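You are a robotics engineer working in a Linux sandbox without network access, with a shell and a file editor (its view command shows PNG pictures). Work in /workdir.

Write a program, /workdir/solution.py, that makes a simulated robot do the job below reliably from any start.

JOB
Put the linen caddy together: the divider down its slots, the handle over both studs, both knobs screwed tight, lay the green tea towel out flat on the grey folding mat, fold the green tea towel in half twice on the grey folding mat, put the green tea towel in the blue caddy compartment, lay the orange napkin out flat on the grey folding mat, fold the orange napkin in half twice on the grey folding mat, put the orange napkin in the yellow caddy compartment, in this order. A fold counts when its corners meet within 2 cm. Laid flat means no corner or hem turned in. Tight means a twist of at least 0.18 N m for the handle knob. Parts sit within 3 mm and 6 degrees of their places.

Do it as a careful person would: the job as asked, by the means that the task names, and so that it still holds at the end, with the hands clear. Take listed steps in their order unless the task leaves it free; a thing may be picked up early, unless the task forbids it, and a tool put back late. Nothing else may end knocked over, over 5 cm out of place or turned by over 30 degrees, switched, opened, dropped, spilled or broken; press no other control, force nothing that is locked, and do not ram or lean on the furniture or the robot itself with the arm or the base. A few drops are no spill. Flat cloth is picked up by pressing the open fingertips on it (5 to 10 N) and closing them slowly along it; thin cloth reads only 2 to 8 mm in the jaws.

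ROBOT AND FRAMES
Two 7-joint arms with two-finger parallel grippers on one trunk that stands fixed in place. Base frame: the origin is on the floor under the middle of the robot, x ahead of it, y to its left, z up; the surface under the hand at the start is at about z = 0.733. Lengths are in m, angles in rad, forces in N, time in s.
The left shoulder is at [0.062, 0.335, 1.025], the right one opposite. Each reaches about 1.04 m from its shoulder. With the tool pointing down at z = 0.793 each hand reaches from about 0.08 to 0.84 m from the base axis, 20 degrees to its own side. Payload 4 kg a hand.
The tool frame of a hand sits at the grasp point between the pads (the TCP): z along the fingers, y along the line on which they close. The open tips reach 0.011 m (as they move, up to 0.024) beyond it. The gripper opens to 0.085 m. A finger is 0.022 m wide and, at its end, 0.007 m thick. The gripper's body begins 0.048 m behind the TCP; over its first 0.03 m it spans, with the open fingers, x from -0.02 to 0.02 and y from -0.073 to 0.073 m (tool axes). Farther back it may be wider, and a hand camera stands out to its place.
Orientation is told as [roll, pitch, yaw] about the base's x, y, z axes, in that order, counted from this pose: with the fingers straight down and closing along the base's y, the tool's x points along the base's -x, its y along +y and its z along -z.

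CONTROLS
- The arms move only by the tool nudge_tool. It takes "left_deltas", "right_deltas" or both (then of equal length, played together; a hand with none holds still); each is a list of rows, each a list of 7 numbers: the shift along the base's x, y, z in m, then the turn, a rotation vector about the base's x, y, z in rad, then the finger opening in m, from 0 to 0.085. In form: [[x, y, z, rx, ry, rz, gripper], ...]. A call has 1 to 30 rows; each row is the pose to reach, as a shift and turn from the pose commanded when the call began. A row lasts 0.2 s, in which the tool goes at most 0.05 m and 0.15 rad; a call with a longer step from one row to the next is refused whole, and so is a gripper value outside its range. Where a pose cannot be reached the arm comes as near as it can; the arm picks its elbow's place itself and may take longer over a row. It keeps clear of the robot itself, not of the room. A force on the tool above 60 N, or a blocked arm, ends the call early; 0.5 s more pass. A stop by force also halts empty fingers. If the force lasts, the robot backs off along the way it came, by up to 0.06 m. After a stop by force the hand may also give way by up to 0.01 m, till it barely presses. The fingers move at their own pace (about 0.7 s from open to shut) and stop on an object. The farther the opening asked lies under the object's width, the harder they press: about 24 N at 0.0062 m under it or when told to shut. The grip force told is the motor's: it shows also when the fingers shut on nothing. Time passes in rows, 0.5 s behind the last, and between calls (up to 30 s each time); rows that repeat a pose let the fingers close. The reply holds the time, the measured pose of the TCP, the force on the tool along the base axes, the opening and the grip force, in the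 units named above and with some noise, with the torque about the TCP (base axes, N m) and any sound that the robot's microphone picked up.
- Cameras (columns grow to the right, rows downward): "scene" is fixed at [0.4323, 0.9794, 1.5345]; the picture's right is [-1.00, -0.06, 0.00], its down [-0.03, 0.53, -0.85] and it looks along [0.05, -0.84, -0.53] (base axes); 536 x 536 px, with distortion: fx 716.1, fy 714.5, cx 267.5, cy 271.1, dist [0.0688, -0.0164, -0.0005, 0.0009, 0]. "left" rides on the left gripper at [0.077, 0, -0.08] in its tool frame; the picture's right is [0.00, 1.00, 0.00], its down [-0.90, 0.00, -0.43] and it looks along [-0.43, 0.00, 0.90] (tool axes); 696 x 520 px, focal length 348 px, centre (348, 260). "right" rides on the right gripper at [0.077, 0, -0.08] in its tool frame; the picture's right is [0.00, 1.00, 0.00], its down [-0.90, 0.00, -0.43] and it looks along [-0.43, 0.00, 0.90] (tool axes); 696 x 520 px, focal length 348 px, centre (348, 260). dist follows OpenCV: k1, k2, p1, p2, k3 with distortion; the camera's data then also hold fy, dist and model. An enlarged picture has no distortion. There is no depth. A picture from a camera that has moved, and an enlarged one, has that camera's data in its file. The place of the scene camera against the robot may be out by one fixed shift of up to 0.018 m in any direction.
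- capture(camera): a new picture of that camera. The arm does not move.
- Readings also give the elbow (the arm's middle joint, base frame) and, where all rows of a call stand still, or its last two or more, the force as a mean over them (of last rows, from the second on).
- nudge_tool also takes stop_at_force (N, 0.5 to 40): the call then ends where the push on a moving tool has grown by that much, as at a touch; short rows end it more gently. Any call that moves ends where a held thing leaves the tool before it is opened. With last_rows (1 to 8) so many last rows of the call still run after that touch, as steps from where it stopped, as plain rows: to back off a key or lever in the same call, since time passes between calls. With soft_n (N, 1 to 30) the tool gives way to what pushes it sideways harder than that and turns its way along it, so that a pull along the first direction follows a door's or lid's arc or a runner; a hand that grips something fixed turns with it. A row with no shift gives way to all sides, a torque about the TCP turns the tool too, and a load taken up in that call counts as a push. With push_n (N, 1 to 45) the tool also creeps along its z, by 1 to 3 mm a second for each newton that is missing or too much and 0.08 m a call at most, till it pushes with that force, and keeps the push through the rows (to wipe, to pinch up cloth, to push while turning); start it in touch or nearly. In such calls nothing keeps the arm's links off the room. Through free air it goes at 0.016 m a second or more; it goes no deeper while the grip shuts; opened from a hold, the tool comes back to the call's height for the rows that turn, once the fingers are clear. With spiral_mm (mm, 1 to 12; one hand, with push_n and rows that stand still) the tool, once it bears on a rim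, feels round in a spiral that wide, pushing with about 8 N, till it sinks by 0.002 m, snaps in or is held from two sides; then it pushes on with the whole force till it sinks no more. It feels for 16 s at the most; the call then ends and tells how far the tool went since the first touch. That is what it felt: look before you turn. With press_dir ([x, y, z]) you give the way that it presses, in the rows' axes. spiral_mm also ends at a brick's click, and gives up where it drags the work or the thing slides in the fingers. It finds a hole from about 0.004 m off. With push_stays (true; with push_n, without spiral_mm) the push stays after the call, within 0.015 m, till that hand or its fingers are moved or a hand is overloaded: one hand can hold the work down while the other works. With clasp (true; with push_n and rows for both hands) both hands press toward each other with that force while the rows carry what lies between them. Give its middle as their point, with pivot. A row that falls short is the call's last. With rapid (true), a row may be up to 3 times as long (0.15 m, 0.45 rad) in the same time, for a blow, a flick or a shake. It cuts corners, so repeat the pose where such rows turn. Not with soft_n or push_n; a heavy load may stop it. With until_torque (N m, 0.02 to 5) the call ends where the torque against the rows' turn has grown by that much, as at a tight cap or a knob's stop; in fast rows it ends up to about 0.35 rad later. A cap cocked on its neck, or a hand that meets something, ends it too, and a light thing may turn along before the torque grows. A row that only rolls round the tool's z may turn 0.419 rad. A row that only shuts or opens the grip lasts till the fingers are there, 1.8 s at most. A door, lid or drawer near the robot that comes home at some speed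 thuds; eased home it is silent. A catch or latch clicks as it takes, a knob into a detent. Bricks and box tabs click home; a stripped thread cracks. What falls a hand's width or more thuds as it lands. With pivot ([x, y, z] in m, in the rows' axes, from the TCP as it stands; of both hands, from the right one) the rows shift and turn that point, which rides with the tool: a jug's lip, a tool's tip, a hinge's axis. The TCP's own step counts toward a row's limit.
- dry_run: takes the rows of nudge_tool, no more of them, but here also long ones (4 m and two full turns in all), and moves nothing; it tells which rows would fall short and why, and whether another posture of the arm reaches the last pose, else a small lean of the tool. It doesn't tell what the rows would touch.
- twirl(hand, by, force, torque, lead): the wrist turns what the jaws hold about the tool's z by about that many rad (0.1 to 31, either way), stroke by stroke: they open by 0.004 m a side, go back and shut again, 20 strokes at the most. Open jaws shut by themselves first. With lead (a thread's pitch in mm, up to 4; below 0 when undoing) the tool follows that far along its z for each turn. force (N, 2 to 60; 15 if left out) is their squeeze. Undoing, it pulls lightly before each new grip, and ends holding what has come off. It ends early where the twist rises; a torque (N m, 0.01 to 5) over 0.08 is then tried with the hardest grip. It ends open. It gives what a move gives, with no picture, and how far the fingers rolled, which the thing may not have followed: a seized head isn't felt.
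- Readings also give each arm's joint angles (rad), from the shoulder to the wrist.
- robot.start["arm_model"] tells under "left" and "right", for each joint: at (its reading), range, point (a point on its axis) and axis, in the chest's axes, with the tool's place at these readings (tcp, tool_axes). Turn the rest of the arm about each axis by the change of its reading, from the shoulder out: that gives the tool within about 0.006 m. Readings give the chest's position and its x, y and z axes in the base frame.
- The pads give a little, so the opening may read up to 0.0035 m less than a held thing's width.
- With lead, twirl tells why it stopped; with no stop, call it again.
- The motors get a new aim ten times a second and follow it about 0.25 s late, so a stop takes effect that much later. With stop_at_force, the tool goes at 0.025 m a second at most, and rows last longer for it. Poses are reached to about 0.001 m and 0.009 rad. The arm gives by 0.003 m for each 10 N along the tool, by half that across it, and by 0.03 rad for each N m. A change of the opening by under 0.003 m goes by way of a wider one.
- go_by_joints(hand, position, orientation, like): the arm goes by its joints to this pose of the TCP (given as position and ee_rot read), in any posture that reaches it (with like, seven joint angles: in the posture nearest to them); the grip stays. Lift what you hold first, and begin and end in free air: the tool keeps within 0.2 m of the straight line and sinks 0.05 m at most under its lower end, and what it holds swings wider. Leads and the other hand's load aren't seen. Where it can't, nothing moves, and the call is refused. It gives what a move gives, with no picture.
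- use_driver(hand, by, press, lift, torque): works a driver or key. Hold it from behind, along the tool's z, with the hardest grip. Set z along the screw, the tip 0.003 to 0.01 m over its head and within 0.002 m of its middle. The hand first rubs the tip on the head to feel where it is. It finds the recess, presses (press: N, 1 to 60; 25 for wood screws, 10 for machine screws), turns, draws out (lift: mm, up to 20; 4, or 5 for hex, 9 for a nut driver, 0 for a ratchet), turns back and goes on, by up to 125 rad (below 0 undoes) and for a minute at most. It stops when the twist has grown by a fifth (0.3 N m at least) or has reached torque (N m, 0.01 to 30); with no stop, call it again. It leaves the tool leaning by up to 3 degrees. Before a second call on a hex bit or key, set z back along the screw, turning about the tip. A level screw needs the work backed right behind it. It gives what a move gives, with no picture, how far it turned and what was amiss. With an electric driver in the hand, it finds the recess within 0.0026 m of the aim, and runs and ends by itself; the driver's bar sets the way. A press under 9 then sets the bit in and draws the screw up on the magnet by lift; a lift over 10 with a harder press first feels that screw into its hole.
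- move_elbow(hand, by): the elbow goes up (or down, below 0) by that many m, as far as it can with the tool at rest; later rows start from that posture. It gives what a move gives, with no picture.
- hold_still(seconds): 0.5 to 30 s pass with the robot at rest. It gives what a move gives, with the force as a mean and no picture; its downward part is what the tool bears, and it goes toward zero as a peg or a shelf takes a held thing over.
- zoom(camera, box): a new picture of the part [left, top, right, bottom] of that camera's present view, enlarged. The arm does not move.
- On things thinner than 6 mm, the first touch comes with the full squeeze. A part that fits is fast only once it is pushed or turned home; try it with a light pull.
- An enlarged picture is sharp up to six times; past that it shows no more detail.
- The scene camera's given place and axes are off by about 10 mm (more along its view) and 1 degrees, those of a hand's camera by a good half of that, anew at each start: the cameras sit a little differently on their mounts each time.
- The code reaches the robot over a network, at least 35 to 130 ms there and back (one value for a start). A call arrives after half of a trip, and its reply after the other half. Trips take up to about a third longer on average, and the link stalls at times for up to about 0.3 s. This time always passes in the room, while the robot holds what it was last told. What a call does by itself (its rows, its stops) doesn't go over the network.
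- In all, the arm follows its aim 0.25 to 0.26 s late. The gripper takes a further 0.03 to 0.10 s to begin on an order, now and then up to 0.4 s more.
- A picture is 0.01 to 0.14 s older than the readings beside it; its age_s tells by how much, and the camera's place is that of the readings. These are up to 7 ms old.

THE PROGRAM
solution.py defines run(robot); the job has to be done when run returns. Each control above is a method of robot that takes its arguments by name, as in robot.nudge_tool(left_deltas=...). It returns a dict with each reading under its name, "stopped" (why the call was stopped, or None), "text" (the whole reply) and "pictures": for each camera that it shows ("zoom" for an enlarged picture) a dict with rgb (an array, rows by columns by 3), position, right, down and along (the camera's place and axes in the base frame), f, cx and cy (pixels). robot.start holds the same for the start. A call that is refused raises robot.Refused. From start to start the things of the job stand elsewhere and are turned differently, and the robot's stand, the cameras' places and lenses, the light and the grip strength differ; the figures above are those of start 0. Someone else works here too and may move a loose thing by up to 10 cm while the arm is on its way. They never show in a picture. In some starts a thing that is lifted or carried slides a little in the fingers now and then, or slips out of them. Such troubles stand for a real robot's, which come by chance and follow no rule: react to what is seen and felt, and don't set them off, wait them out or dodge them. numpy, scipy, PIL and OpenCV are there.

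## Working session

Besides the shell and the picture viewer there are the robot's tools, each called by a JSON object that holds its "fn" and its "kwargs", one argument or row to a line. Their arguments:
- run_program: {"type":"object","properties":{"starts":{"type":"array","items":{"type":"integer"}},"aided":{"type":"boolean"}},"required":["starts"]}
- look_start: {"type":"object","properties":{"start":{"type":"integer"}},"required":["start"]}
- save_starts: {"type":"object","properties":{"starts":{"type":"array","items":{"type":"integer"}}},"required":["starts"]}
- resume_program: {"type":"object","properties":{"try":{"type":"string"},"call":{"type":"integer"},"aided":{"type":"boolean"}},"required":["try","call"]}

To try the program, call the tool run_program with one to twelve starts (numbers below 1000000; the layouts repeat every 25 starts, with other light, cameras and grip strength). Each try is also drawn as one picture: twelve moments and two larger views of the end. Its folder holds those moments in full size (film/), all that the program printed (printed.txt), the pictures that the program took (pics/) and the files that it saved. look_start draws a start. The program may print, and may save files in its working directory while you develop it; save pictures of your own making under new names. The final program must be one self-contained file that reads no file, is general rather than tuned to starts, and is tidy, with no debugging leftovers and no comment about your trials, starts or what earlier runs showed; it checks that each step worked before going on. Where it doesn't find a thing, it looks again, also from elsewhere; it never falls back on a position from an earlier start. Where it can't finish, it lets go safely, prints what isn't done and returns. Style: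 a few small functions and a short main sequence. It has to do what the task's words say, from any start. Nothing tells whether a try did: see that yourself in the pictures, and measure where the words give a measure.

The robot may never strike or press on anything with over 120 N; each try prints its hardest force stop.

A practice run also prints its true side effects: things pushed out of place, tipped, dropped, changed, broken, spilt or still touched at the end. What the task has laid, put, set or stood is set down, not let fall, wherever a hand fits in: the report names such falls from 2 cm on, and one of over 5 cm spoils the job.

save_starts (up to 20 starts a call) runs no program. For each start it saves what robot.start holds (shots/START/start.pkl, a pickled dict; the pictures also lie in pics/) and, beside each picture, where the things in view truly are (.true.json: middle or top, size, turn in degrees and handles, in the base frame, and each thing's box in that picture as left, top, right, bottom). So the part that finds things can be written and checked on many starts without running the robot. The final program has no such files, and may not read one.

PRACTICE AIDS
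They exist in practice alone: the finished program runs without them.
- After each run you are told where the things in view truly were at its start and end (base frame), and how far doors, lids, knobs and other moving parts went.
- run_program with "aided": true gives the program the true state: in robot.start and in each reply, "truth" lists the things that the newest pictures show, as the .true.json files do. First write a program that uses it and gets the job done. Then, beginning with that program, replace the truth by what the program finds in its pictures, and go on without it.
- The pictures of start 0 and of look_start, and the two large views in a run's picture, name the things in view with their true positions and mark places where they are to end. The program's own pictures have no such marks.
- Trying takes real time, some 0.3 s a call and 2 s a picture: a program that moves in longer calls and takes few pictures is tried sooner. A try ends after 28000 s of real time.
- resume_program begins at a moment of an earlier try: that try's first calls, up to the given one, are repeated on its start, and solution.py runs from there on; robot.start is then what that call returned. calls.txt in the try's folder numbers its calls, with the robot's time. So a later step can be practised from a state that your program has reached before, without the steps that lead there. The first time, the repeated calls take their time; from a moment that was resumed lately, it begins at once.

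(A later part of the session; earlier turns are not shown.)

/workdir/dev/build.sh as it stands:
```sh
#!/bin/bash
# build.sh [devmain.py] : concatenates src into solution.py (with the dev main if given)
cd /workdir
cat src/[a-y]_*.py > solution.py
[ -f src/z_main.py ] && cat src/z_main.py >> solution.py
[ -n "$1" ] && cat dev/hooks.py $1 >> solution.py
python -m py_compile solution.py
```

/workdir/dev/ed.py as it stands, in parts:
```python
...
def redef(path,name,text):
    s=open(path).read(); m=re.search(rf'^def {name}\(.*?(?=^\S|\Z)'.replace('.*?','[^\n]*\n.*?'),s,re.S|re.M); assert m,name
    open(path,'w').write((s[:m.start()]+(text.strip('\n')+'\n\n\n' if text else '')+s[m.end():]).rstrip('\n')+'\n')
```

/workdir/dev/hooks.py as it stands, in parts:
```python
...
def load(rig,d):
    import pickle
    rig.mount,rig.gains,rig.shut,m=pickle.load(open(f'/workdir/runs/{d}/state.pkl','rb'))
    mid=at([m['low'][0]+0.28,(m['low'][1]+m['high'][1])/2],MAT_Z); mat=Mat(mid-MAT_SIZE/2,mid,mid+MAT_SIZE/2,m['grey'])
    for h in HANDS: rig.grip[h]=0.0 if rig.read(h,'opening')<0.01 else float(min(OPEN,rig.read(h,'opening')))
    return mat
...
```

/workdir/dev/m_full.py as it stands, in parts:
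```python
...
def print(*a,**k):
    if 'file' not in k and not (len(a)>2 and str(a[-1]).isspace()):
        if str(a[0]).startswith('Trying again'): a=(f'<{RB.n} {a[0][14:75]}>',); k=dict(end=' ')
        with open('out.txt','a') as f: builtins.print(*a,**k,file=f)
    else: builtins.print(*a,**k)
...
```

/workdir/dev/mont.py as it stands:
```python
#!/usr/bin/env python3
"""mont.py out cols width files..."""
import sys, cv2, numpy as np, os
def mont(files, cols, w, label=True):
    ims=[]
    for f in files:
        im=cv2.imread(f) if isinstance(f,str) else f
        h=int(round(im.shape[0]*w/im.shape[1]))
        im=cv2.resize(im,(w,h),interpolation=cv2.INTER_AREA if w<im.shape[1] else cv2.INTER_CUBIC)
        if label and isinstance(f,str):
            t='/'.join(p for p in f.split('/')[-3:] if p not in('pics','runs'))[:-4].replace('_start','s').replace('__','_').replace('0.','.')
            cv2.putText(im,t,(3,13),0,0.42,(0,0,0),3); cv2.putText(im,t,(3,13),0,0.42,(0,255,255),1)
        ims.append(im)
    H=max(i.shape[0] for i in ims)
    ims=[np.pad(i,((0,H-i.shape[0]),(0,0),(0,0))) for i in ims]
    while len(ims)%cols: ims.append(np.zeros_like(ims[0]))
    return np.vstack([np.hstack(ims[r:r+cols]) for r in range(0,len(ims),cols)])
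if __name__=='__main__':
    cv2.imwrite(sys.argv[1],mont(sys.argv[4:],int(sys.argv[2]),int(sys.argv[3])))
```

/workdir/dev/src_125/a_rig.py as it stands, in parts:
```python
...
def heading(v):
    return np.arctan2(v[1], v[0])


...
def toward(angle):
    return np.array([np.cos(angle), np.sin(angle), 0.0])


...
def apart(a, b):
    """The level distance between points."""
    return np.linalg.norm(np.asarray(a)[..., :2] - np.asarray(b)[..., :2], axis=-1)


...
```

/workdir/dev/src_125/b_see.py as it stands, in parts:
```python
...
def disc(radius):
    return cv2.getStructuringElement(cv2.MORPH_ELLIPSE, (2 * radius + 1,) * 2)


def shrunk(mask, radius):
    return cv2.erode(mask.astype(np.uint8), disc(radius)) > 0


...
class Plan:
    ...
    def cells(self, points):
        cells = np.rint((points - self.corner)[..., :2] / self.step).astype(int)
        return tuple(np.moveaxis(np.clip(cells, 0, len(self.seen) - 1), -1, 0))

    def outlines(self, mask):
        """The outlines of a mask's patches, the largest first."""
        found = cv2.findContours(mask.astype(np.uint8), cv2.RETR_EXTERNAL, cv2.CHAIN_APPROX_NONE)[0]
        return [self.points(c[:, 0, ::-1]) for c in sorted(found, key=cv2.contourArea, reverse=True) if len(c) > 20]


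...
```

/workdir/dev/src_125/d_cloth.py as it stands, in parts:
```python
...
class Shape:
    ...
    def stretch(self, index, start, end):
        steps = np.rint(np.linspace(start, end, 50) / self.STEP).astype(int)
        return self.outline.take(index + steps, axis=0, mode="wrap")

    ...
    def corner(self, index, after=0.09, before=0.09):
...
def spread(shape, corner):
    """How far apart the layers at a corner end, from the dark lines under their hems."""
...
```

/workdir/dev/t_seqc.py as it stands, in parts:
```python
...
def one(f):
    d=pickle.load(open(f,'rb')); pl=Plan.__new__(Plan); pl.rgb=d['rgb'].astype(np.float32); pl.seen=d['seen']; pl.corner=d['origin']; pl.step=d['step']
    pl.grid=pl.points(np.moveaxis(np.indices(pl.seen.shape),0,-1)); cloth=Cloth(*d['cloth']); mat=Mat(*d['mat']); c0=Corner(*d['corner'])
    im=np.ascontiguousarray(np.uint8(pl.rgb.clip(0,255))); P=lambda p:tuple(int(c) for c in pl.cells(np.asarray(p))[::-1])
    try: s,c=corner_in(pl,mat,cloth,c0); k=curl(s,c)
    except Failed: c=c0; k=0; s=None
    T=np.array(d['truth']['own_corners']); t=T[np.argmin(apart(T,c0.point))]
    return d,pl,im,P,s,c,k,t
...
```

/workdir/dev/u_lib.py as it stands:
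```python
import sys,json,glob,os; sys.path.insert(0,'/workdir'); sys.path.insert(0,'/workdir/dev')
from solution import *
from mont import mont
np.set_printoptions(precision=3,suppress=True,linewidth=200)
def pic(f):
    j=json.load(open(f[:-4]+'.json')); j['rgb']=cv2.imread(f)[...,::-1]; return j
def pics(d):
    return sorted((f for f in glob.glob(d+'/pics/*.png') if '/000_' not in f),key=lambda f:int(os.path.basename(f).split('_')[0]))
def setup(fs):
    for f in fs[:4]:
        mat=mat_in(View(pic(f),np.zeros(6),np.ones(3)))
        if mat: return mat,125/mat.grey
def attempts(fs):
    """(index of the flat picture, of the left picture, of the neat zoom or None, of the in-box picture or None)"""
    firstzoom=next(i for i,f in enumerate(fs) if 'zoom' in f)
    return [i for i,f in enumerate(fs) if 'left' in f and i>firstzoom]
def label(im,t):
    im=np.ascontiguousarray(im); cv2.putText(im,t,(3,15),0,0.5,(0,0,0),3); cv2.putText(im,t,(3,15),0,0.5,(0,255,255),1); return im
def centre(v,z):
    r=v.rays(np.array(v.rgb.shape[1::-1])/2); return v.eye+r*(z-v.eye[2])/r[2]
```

View /workdir/view/a.png

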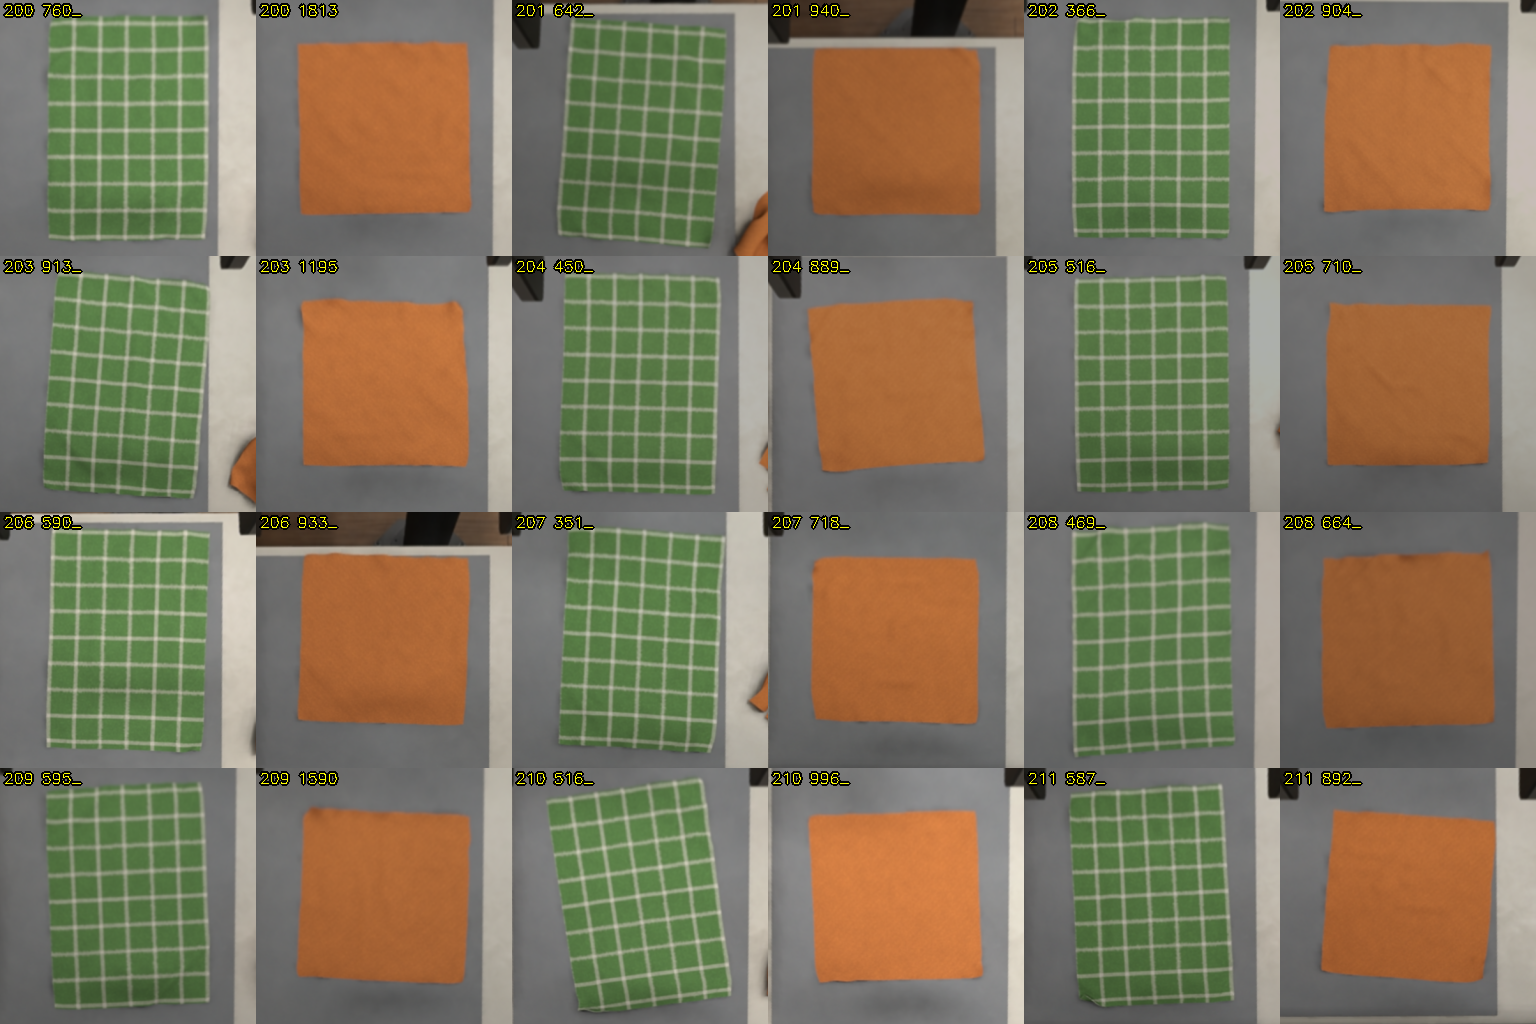

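View /workdir/view/b.png

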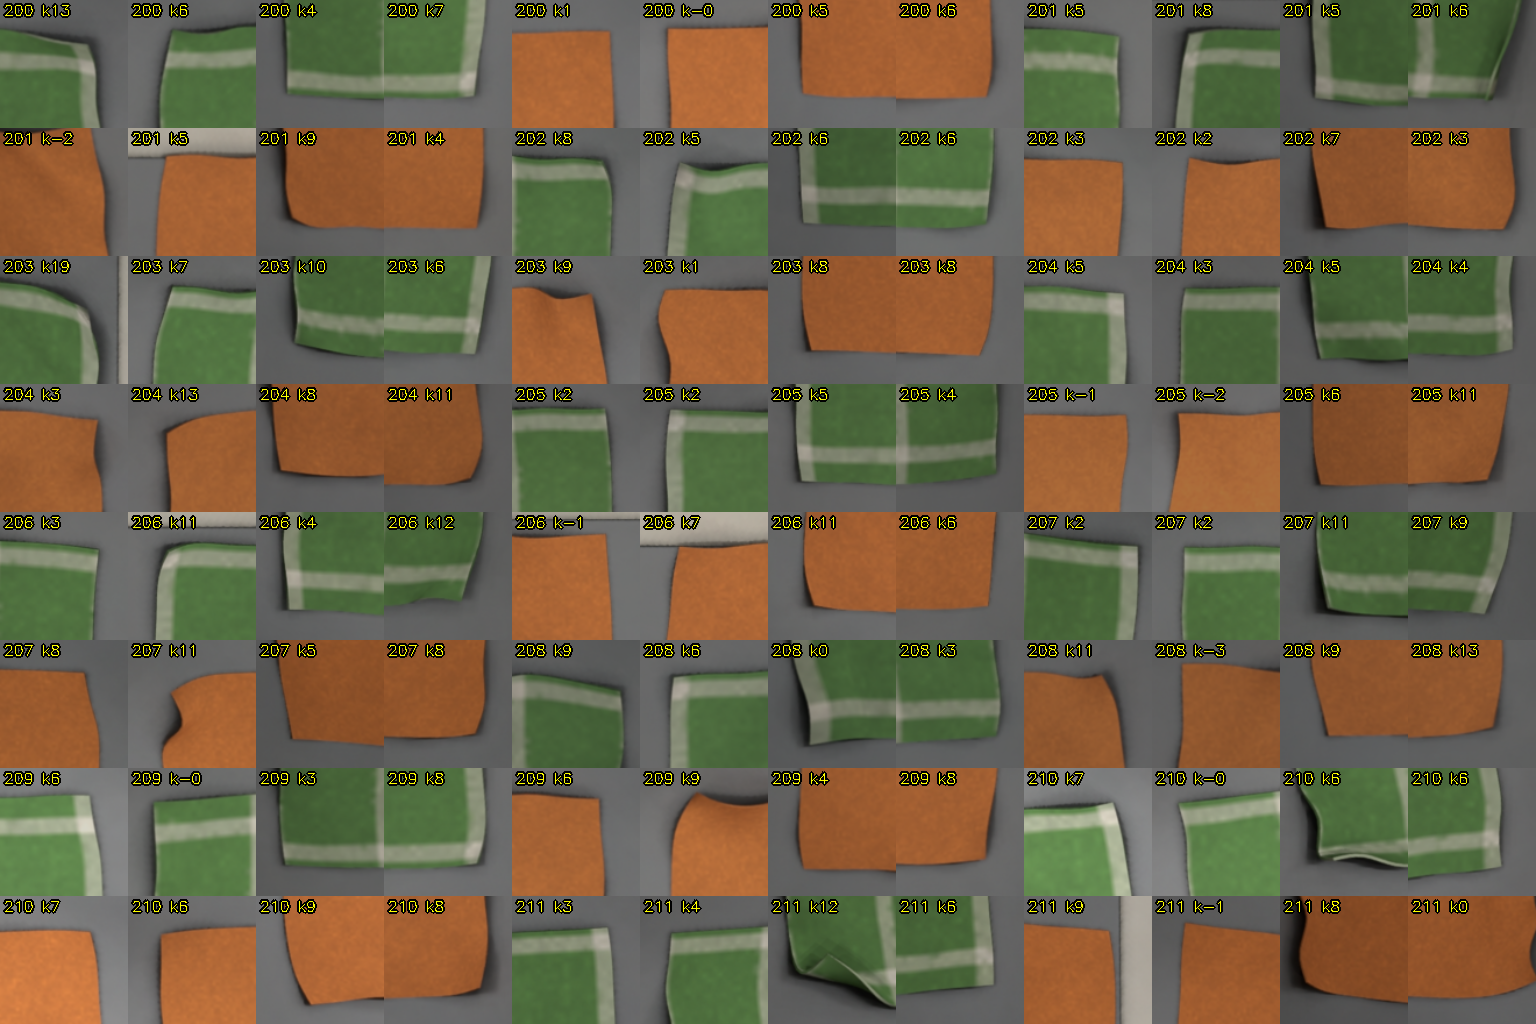

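```bash
cd /workdir && cat dev/hooks.py | head -70; ls runs/*/c0*.pkl | cut -d/ -f2 | cut -c1-3 | uniq -c
```

```text
import sys, time, traceback, functools; sys.path.insert(0,'/workdir/dev')
from util import Log
RB=None
def note(*a): RB.note(*a)
def start(robot):
    global RB
    RB=Log(robot); return Rig(RB)
def finish(): print(round(time.time()-RB.t0),'s',' '*3000)
K=[0]
def save(rgb,tag):
    cv2.imwrite(f'v{K[0]:02d}_{tag}.png',np.uint8(np.clip(rgb,0,255))[...,::-1]); K[0]+=1
def TC(cloth): return np.array(RB.truth[cloth.name]['own_corners'])
import pickle
def draw(shape,cloth,tag,marks=()):
    pl=shape.plan; im=np.ascontiguousarray(np.uint8(pl.rgb.clip(0,255)))
    P=lambda p:tuple(int(c) for c in pl.cells(np.asarray(p))[::-1])
    for c in (shape.corners() if shape.stray()>0.025 else shape.quad()): cv2.line(im,P(c.tip-c.inward*0.005),P(c.tip-c.inward*0.025),(0,0,255),1)
    for c in marks: cv2.line(im,P(c.tip-c.inward*0.005),P(c.tip-c.inward*0.025),(255,255,0),3)
    if cloth.name in RB.truth:
        for c in TC(cloth): cv2.circle(im,P(c),4,(255,0,255),2)
        tag+=f"_o{RB.truth[cloth.name]['lies_open']:.2f}"
    tag+=f"_a{shape.area/cloth.width/cloth.length:.2f}"
    r,c=pl.cells(shape.middle); h=170; r=int(np.clip(r,h,len(im)-h)); c=int(np.clip(c,h,len(im)-h))
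    pickle.dump(dict(outline=shape.outline,rgb=np.uint8(pl.rgb.clip(0,255)),corner=pl.corner,step=pl.step,truth=RB.truth.get(cloth.name),cloth=tuple(cloth)),open(f's{K[0]:02d}.pkl','wb'))
    save(im[r-h:r+h,c-h:c+h],tag)
_gather=gather
WID={}
def gather(rig,slides,*a,**k):
    try: return _gather(rig,slides,*a,**k)
    finally:
        for hand in slides: WID[hand]=round(float(rig.width(hand))*1000,1); print(f'{hand[0]}{rig.width(hand)*1000:.1f}',end=' ')
_taut=pull_taut
def pull_taut(*a):
    r=_taut(*a); print(f't{r*100:.0f}',end=' '); return r
def quick(rig):
    mat=get_ready(rig); pickle.dump((rig.mount,rig.gains,rig.shut,mat._asdict()),open('state.pkl','wb'))
    return tidy(rig,mat)
def tidy(rig,mat,seat=True):
    del PROBES[9:]
    for part,n,dy in ((DIVIDER,'caddy divider',0),(HANDLE,'caddy handle',0),(KNOB,'handle knob0',-0.117),(KNOB,'handle knob1',0.117)):
        for k in range(4):
            if k or part is DIVIDER: rig.look(RIGHT,mat.middle-0.1*ASIDE,0.55,np.pi)
            if n not in RB.truth: break
            t=RB.truth[n]; p=np.array(t['centre']); yaw=4.71 if part is KNOB else wrist_yaw(RIGHT,p,np.radians(t['yaw']),4.71)
            if p[1]<mat.low[1] or p[2]<0.7: break
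            try:
                g=reaching(RIGHT,at(p,part.take_z if p[2]>0.75 or not k else 0.758),yaw); rig.travel({RIGHT:shifted(g,0.04*UP)},OPEN if t['tilt'] else part.width+0.024)
                if apart(RB.truth[n]['centre'],p)>0.002: continue
                rig.go({RIGHT:g}); rig.settle(RIGHT,g); rig.fingers([RIGHT],0)
                if rig.width(RIGHT)<0.005: raise Failed('empty')
                c=RB.truth['linen caddy']; a=np.radians(c['yaw']+90); place=np.array(c['centre'])+toward(a)*0.02+toward(a+np.pi/2)*dy
                if seat and k<2 and not t['tilt']: seat_part(rig,part,rig.pose(RIGHT),place,1.5*np.pi+a,-0.03*np.sign(dy)*ASIDE)
                else: rig.travel({RIGHT:reaching(RIGHT,np.array([mat.low[0]-0.07,-0.65,0.85]),4.71)}); rig.fingers([RIGHT],OPEN)
                break
            except Failed as e: print(n,str(e)[-40:])
    note('assembled')
    return mat
def load(rig,d):
    import pickle
    rig.mount,rig.gains,rig.shut,m=pickle.load(open(f'/workdir/runs/{d}/state.pkl','rb'))
    mid=at([m['low'][0]+0.28,(m['low'][1]+m['high'][1])/2],MAT_Z); mat=Mat(mid-MAT_SIZE/2,mid,mid+MAT_SIZE/2,m['grey'])
    for h in HANDS: rig.grip[h]=0.0 if rig.read(h,'opening')<0.01 else float(min(OPEN,rig.read(h,'opening')))
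    return mat
def snap(rig,point,size=0.05,cam='scene',tag=''):
    p=RB._r.start['pictures'].get('scene') if cam=='scene' and 'scene' in RB._r.start.get('pictures',{}) else None
    if p is None:
        if cam!='scene' or not hasattr(snap,'p'): p=RB.capture(camera=cam)['pictures'][cam]
        if cam=='scene': p=snap.p=getattr(snap,'p',p)
    l=np.array([p[k] for k in('right','down','along')])@(np.array(point)-p['position']); u=np.array([p['cx'],p['cy']])+p['f']*l[:2]/l[2]; r=np.clip(p['f']*size/l[2],12,255)
      2 079
      2 098
      6 116
    102 117
    408 121
    390 124
```

```bash
cd /workdir && cat > dev/u_hem.py <<'E'
from u_lib import *
from t_seqc import one
R=[]
for f in sorted(glob.glob('/workdir/runs/12[14]_*/c[0-9]*.pkl')):
    try: d,pl,im,P,s,c,k,t=one(f)
    except Exception as e: continue
    if s is None or d['truth']['lies_open']<0.9: continue
    R.append(dict(f=f,s=s,c=c,k=k,S=spread(s,c),z=t[2]-.734,inn=(t-c.point)@c.inward,col=d['cloth'][1]))
    s.plan.grid=None; s.plan.rgb=np.uint8(s.plan.rgb)
pickle.dump(R,open('/tmp/hem.pkl','wb'))
E
time python dev/u_hem.py; cat > dev/u_hem2.py <<'E'
from u_lib import *
import pickle
R=pickle.load(open('/tmp/hem.pkl','rb')); A=[r for r in R if r['k']<0.016]
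print(len(R),len(A))
for col in('green','orange'):
  for lo,hi in((0,2),(2,4),(4,6),(6,9),(9,13),(13,20),(20,200)):
    B=[r for r in A if r['col']==col and lo<=r['S']*1000<hi]
    if B: print(col,lo,hi,len(B),'z',np.percentile([r['z']*1000 for r in B],[50,90,100]).round(),'in',np.percentile([r['inn']*1000 for r in B],[50,90,100]).round())
B=sorted(A,key=lambda r:-r['z']-r['inn'])[:24]+sorted(A,key=lambda r:-r['S'])[:24]; cs=[]
for r in B:
    pp,c2=r['s'].plan,r['c']; u=np.clip(np.array(pp.cells(c2.point+0.02*c2.inward)),55,265)
    cs.append(label(cv2.resize(pp.rgb[u[0]-55:u[0]+55,u[1]-55:u[1]+55,::-1],(128,128)),'%.0f %.0f %.0f/%.0f'%tuple(1000*r[q] for q in('k','S','inn','z'))))
cv2.imwrite('/workdir/view/b.png',mont(cs,12,128))
E
sed -i '1a import pickle' dev/u_hem.py; python dev/u_hem.py; python dev/u_hem2.py
```

```text
748 553
green 0 2 44 z [ 1.  8. 10.] in [-2.  1.  6.]
green 2 4 68 z [ 1.  7. 15.] in [ 1.  3. 32.]
green 4 6 45 z [ 4.  9. 14.] in [ 3.  5. 18.]
green 6 9 37 z [ 4. 11. 15.] in [ 5.  7. 19.]
green 9 13 20 z [ 7. 13. 14.] in [ 9. 19. 21.]
green 13 20 9 z [ 5. 15. 17.] in [15. 25. 26.]
green 20 200 59 z [ 2. 10. 17.] in [ 4. 14. 73.]
orange 0 2 48 z [ 0.  5. 12.] in [-1.  1. 32.]
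orange 2 4 69 z [ 1.  6. 13.] in [ 1.  4. 26.]
orange 4 6 55 z [ 4. 10. 13.] in [ 3.  5. 27.]
orange 6 9 46 z [ 6. 12. 14.] in [ 5.  8. 20.]
orange 9 13 31 z [ 8. 13. 33.] in [ 8. 15. 33.]
orange 13 20 16 z [ 6. 12. 18.] in [ 9. 18. 20.]
orange 20 200 6 z [1. 2. 3.] in [ 4. 14. 14.]Traceback (most recent call last):
  File "/workdir/dev/u_hem.py", line 10, in <module>
    pickle.dump(R,open('/tmp/hem.pkl','wb'))
    ^^^^^^
NameError: name 'pickle' is not defined. Did you forget to import 'pickle'?

real	0m24.178s
user	0m22.109s
sys	0m2.246s
```

View /workdir/view/b.png

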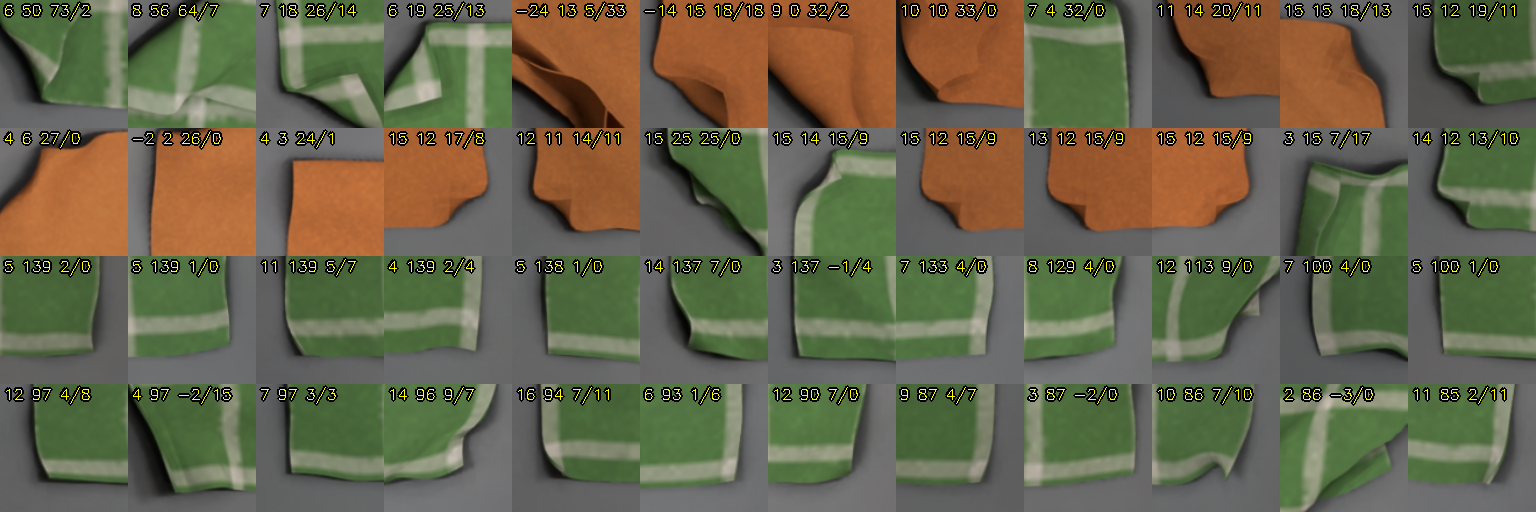

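```bash
cd /workdir && cat dev/ed.py | head -30; cat > /tmp/e1.py <<'E'
import sys; sys.path.insert(0,'/workdir/dev')
from ed import *
redef(D,'spread','''def spread(shape, corner):
    """How far inside a corner any of its hems end, from the outline and the dark lines under them."""
    plan, light = shape.plan, cv2.GaussianBlur(np.log(shape.plan.rgb[..., :2].max(axis=2) + 1), (0, 0), 0.7)
    dark = cv2.morphologyEx(light, cv2.MORPH_BLACKHAT, disc(4)) > 0.1
    near = shrunk(binary_fill_holes(shape.mask) & plan.seen, 3) & (apart(plan.grid, corner.point) < 0.06)
    lines = np.vstack([corner.point, shape.stretch(corner.index, -0.03, 0.03), *plan.outlines(dark & near)])
    across = [toward(heading(corner.inward) + side * (np.pi - corner.angle) / 2) for side in (1, -1)]
    depths = (lines - corner.point) @ np.transpose(across)
    depths = depths[depths.max(axis=1) < 0.035 + depths.min(axis=1)]
    return np.hypot(*np.max(depths * (depths <= depths[:, ::-1]), axis=0))
''')
E
python /tmp/e1.py && dev/build.sh && python dev/u_hem.py && sed -i "s/^B=sorted.*cs=\[\]/B=sorted(A,key=lambda r:-r['S'])[:72]; cs=[]/" dev/u_hem2.py && python dev/u_hem2.py
```

```text
import re
A,B,C,D,F,Z=[f'/workdir/src/{x}.py' for x in ('a_rig','b_see','c_caddy','d_cloth','e_fold','z_main')]
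H='/workdir/dev/hooks.py'; M='/workdir/dev/m_full.py'
def sub(path, old, new, n=1):
    s=open(path).read(); assert s.count(old)>=1,(path,old); open(path,'w').write(s.replace(old,new) if n==0 else s.replace(old,new,n))
def redef(path,name,text):
    s=open(path).read(); m=re.search(rf'^def {name}\(.*?(?=^\S|\Z)'.replace('.*?','[^\n]*\n.*?'),s,re.S|re.M); assert m,name
    open(path,'w').write((s[:m.start()]+(text.strip('\n')+'\n\n\n' if text else '')+s[m.end():]).rstrip('\n')+'\n')
748 553
green 0 2 50 z [ 1.  7. 10.] in [-1.  1.  6.]
green 2 4 76 z [ 0.  7. 15.] in [ 1.  3. 32.]
green 4 6 61 z [ 3.  9. 15.] in [ 3.  5. 18.]
green 6 9 43 z [ 4. 11. 15.] in [ 5.  7. 19.]
green 9 13 25 z [ 7. 13. 14.] in [ 8. 19. 21.]
green 13 20 15 z [ 5. 15. 17.] in [ 9. 24. 26.]
green 20 200 12 z [ 2.  7. 17.] in [10. 60. 73.]
orange 0 2 48 z [ 0.  5. 12.] in [-1.  1. 32.]
orange 2 4 69 z [ 1.  6. 13.] in [ 1.  4. 26.]
orange 4 6 55 z [ 4. 10. 13.] in [ 3.  5. 27.]
orange 6 9 46 z [ 6. 12. 14.] in [ 5.  8. 20.]
orange 9 13 31 z [ 8. 13. 33.] in [ 8. 15. 33.]
orange 13 20 16 z [ 6. 12. 18.] in [ 9. 18. 20.]
orange 20 200 6 z [1. 2. 3.] in [ 4. 14. 14.]
```

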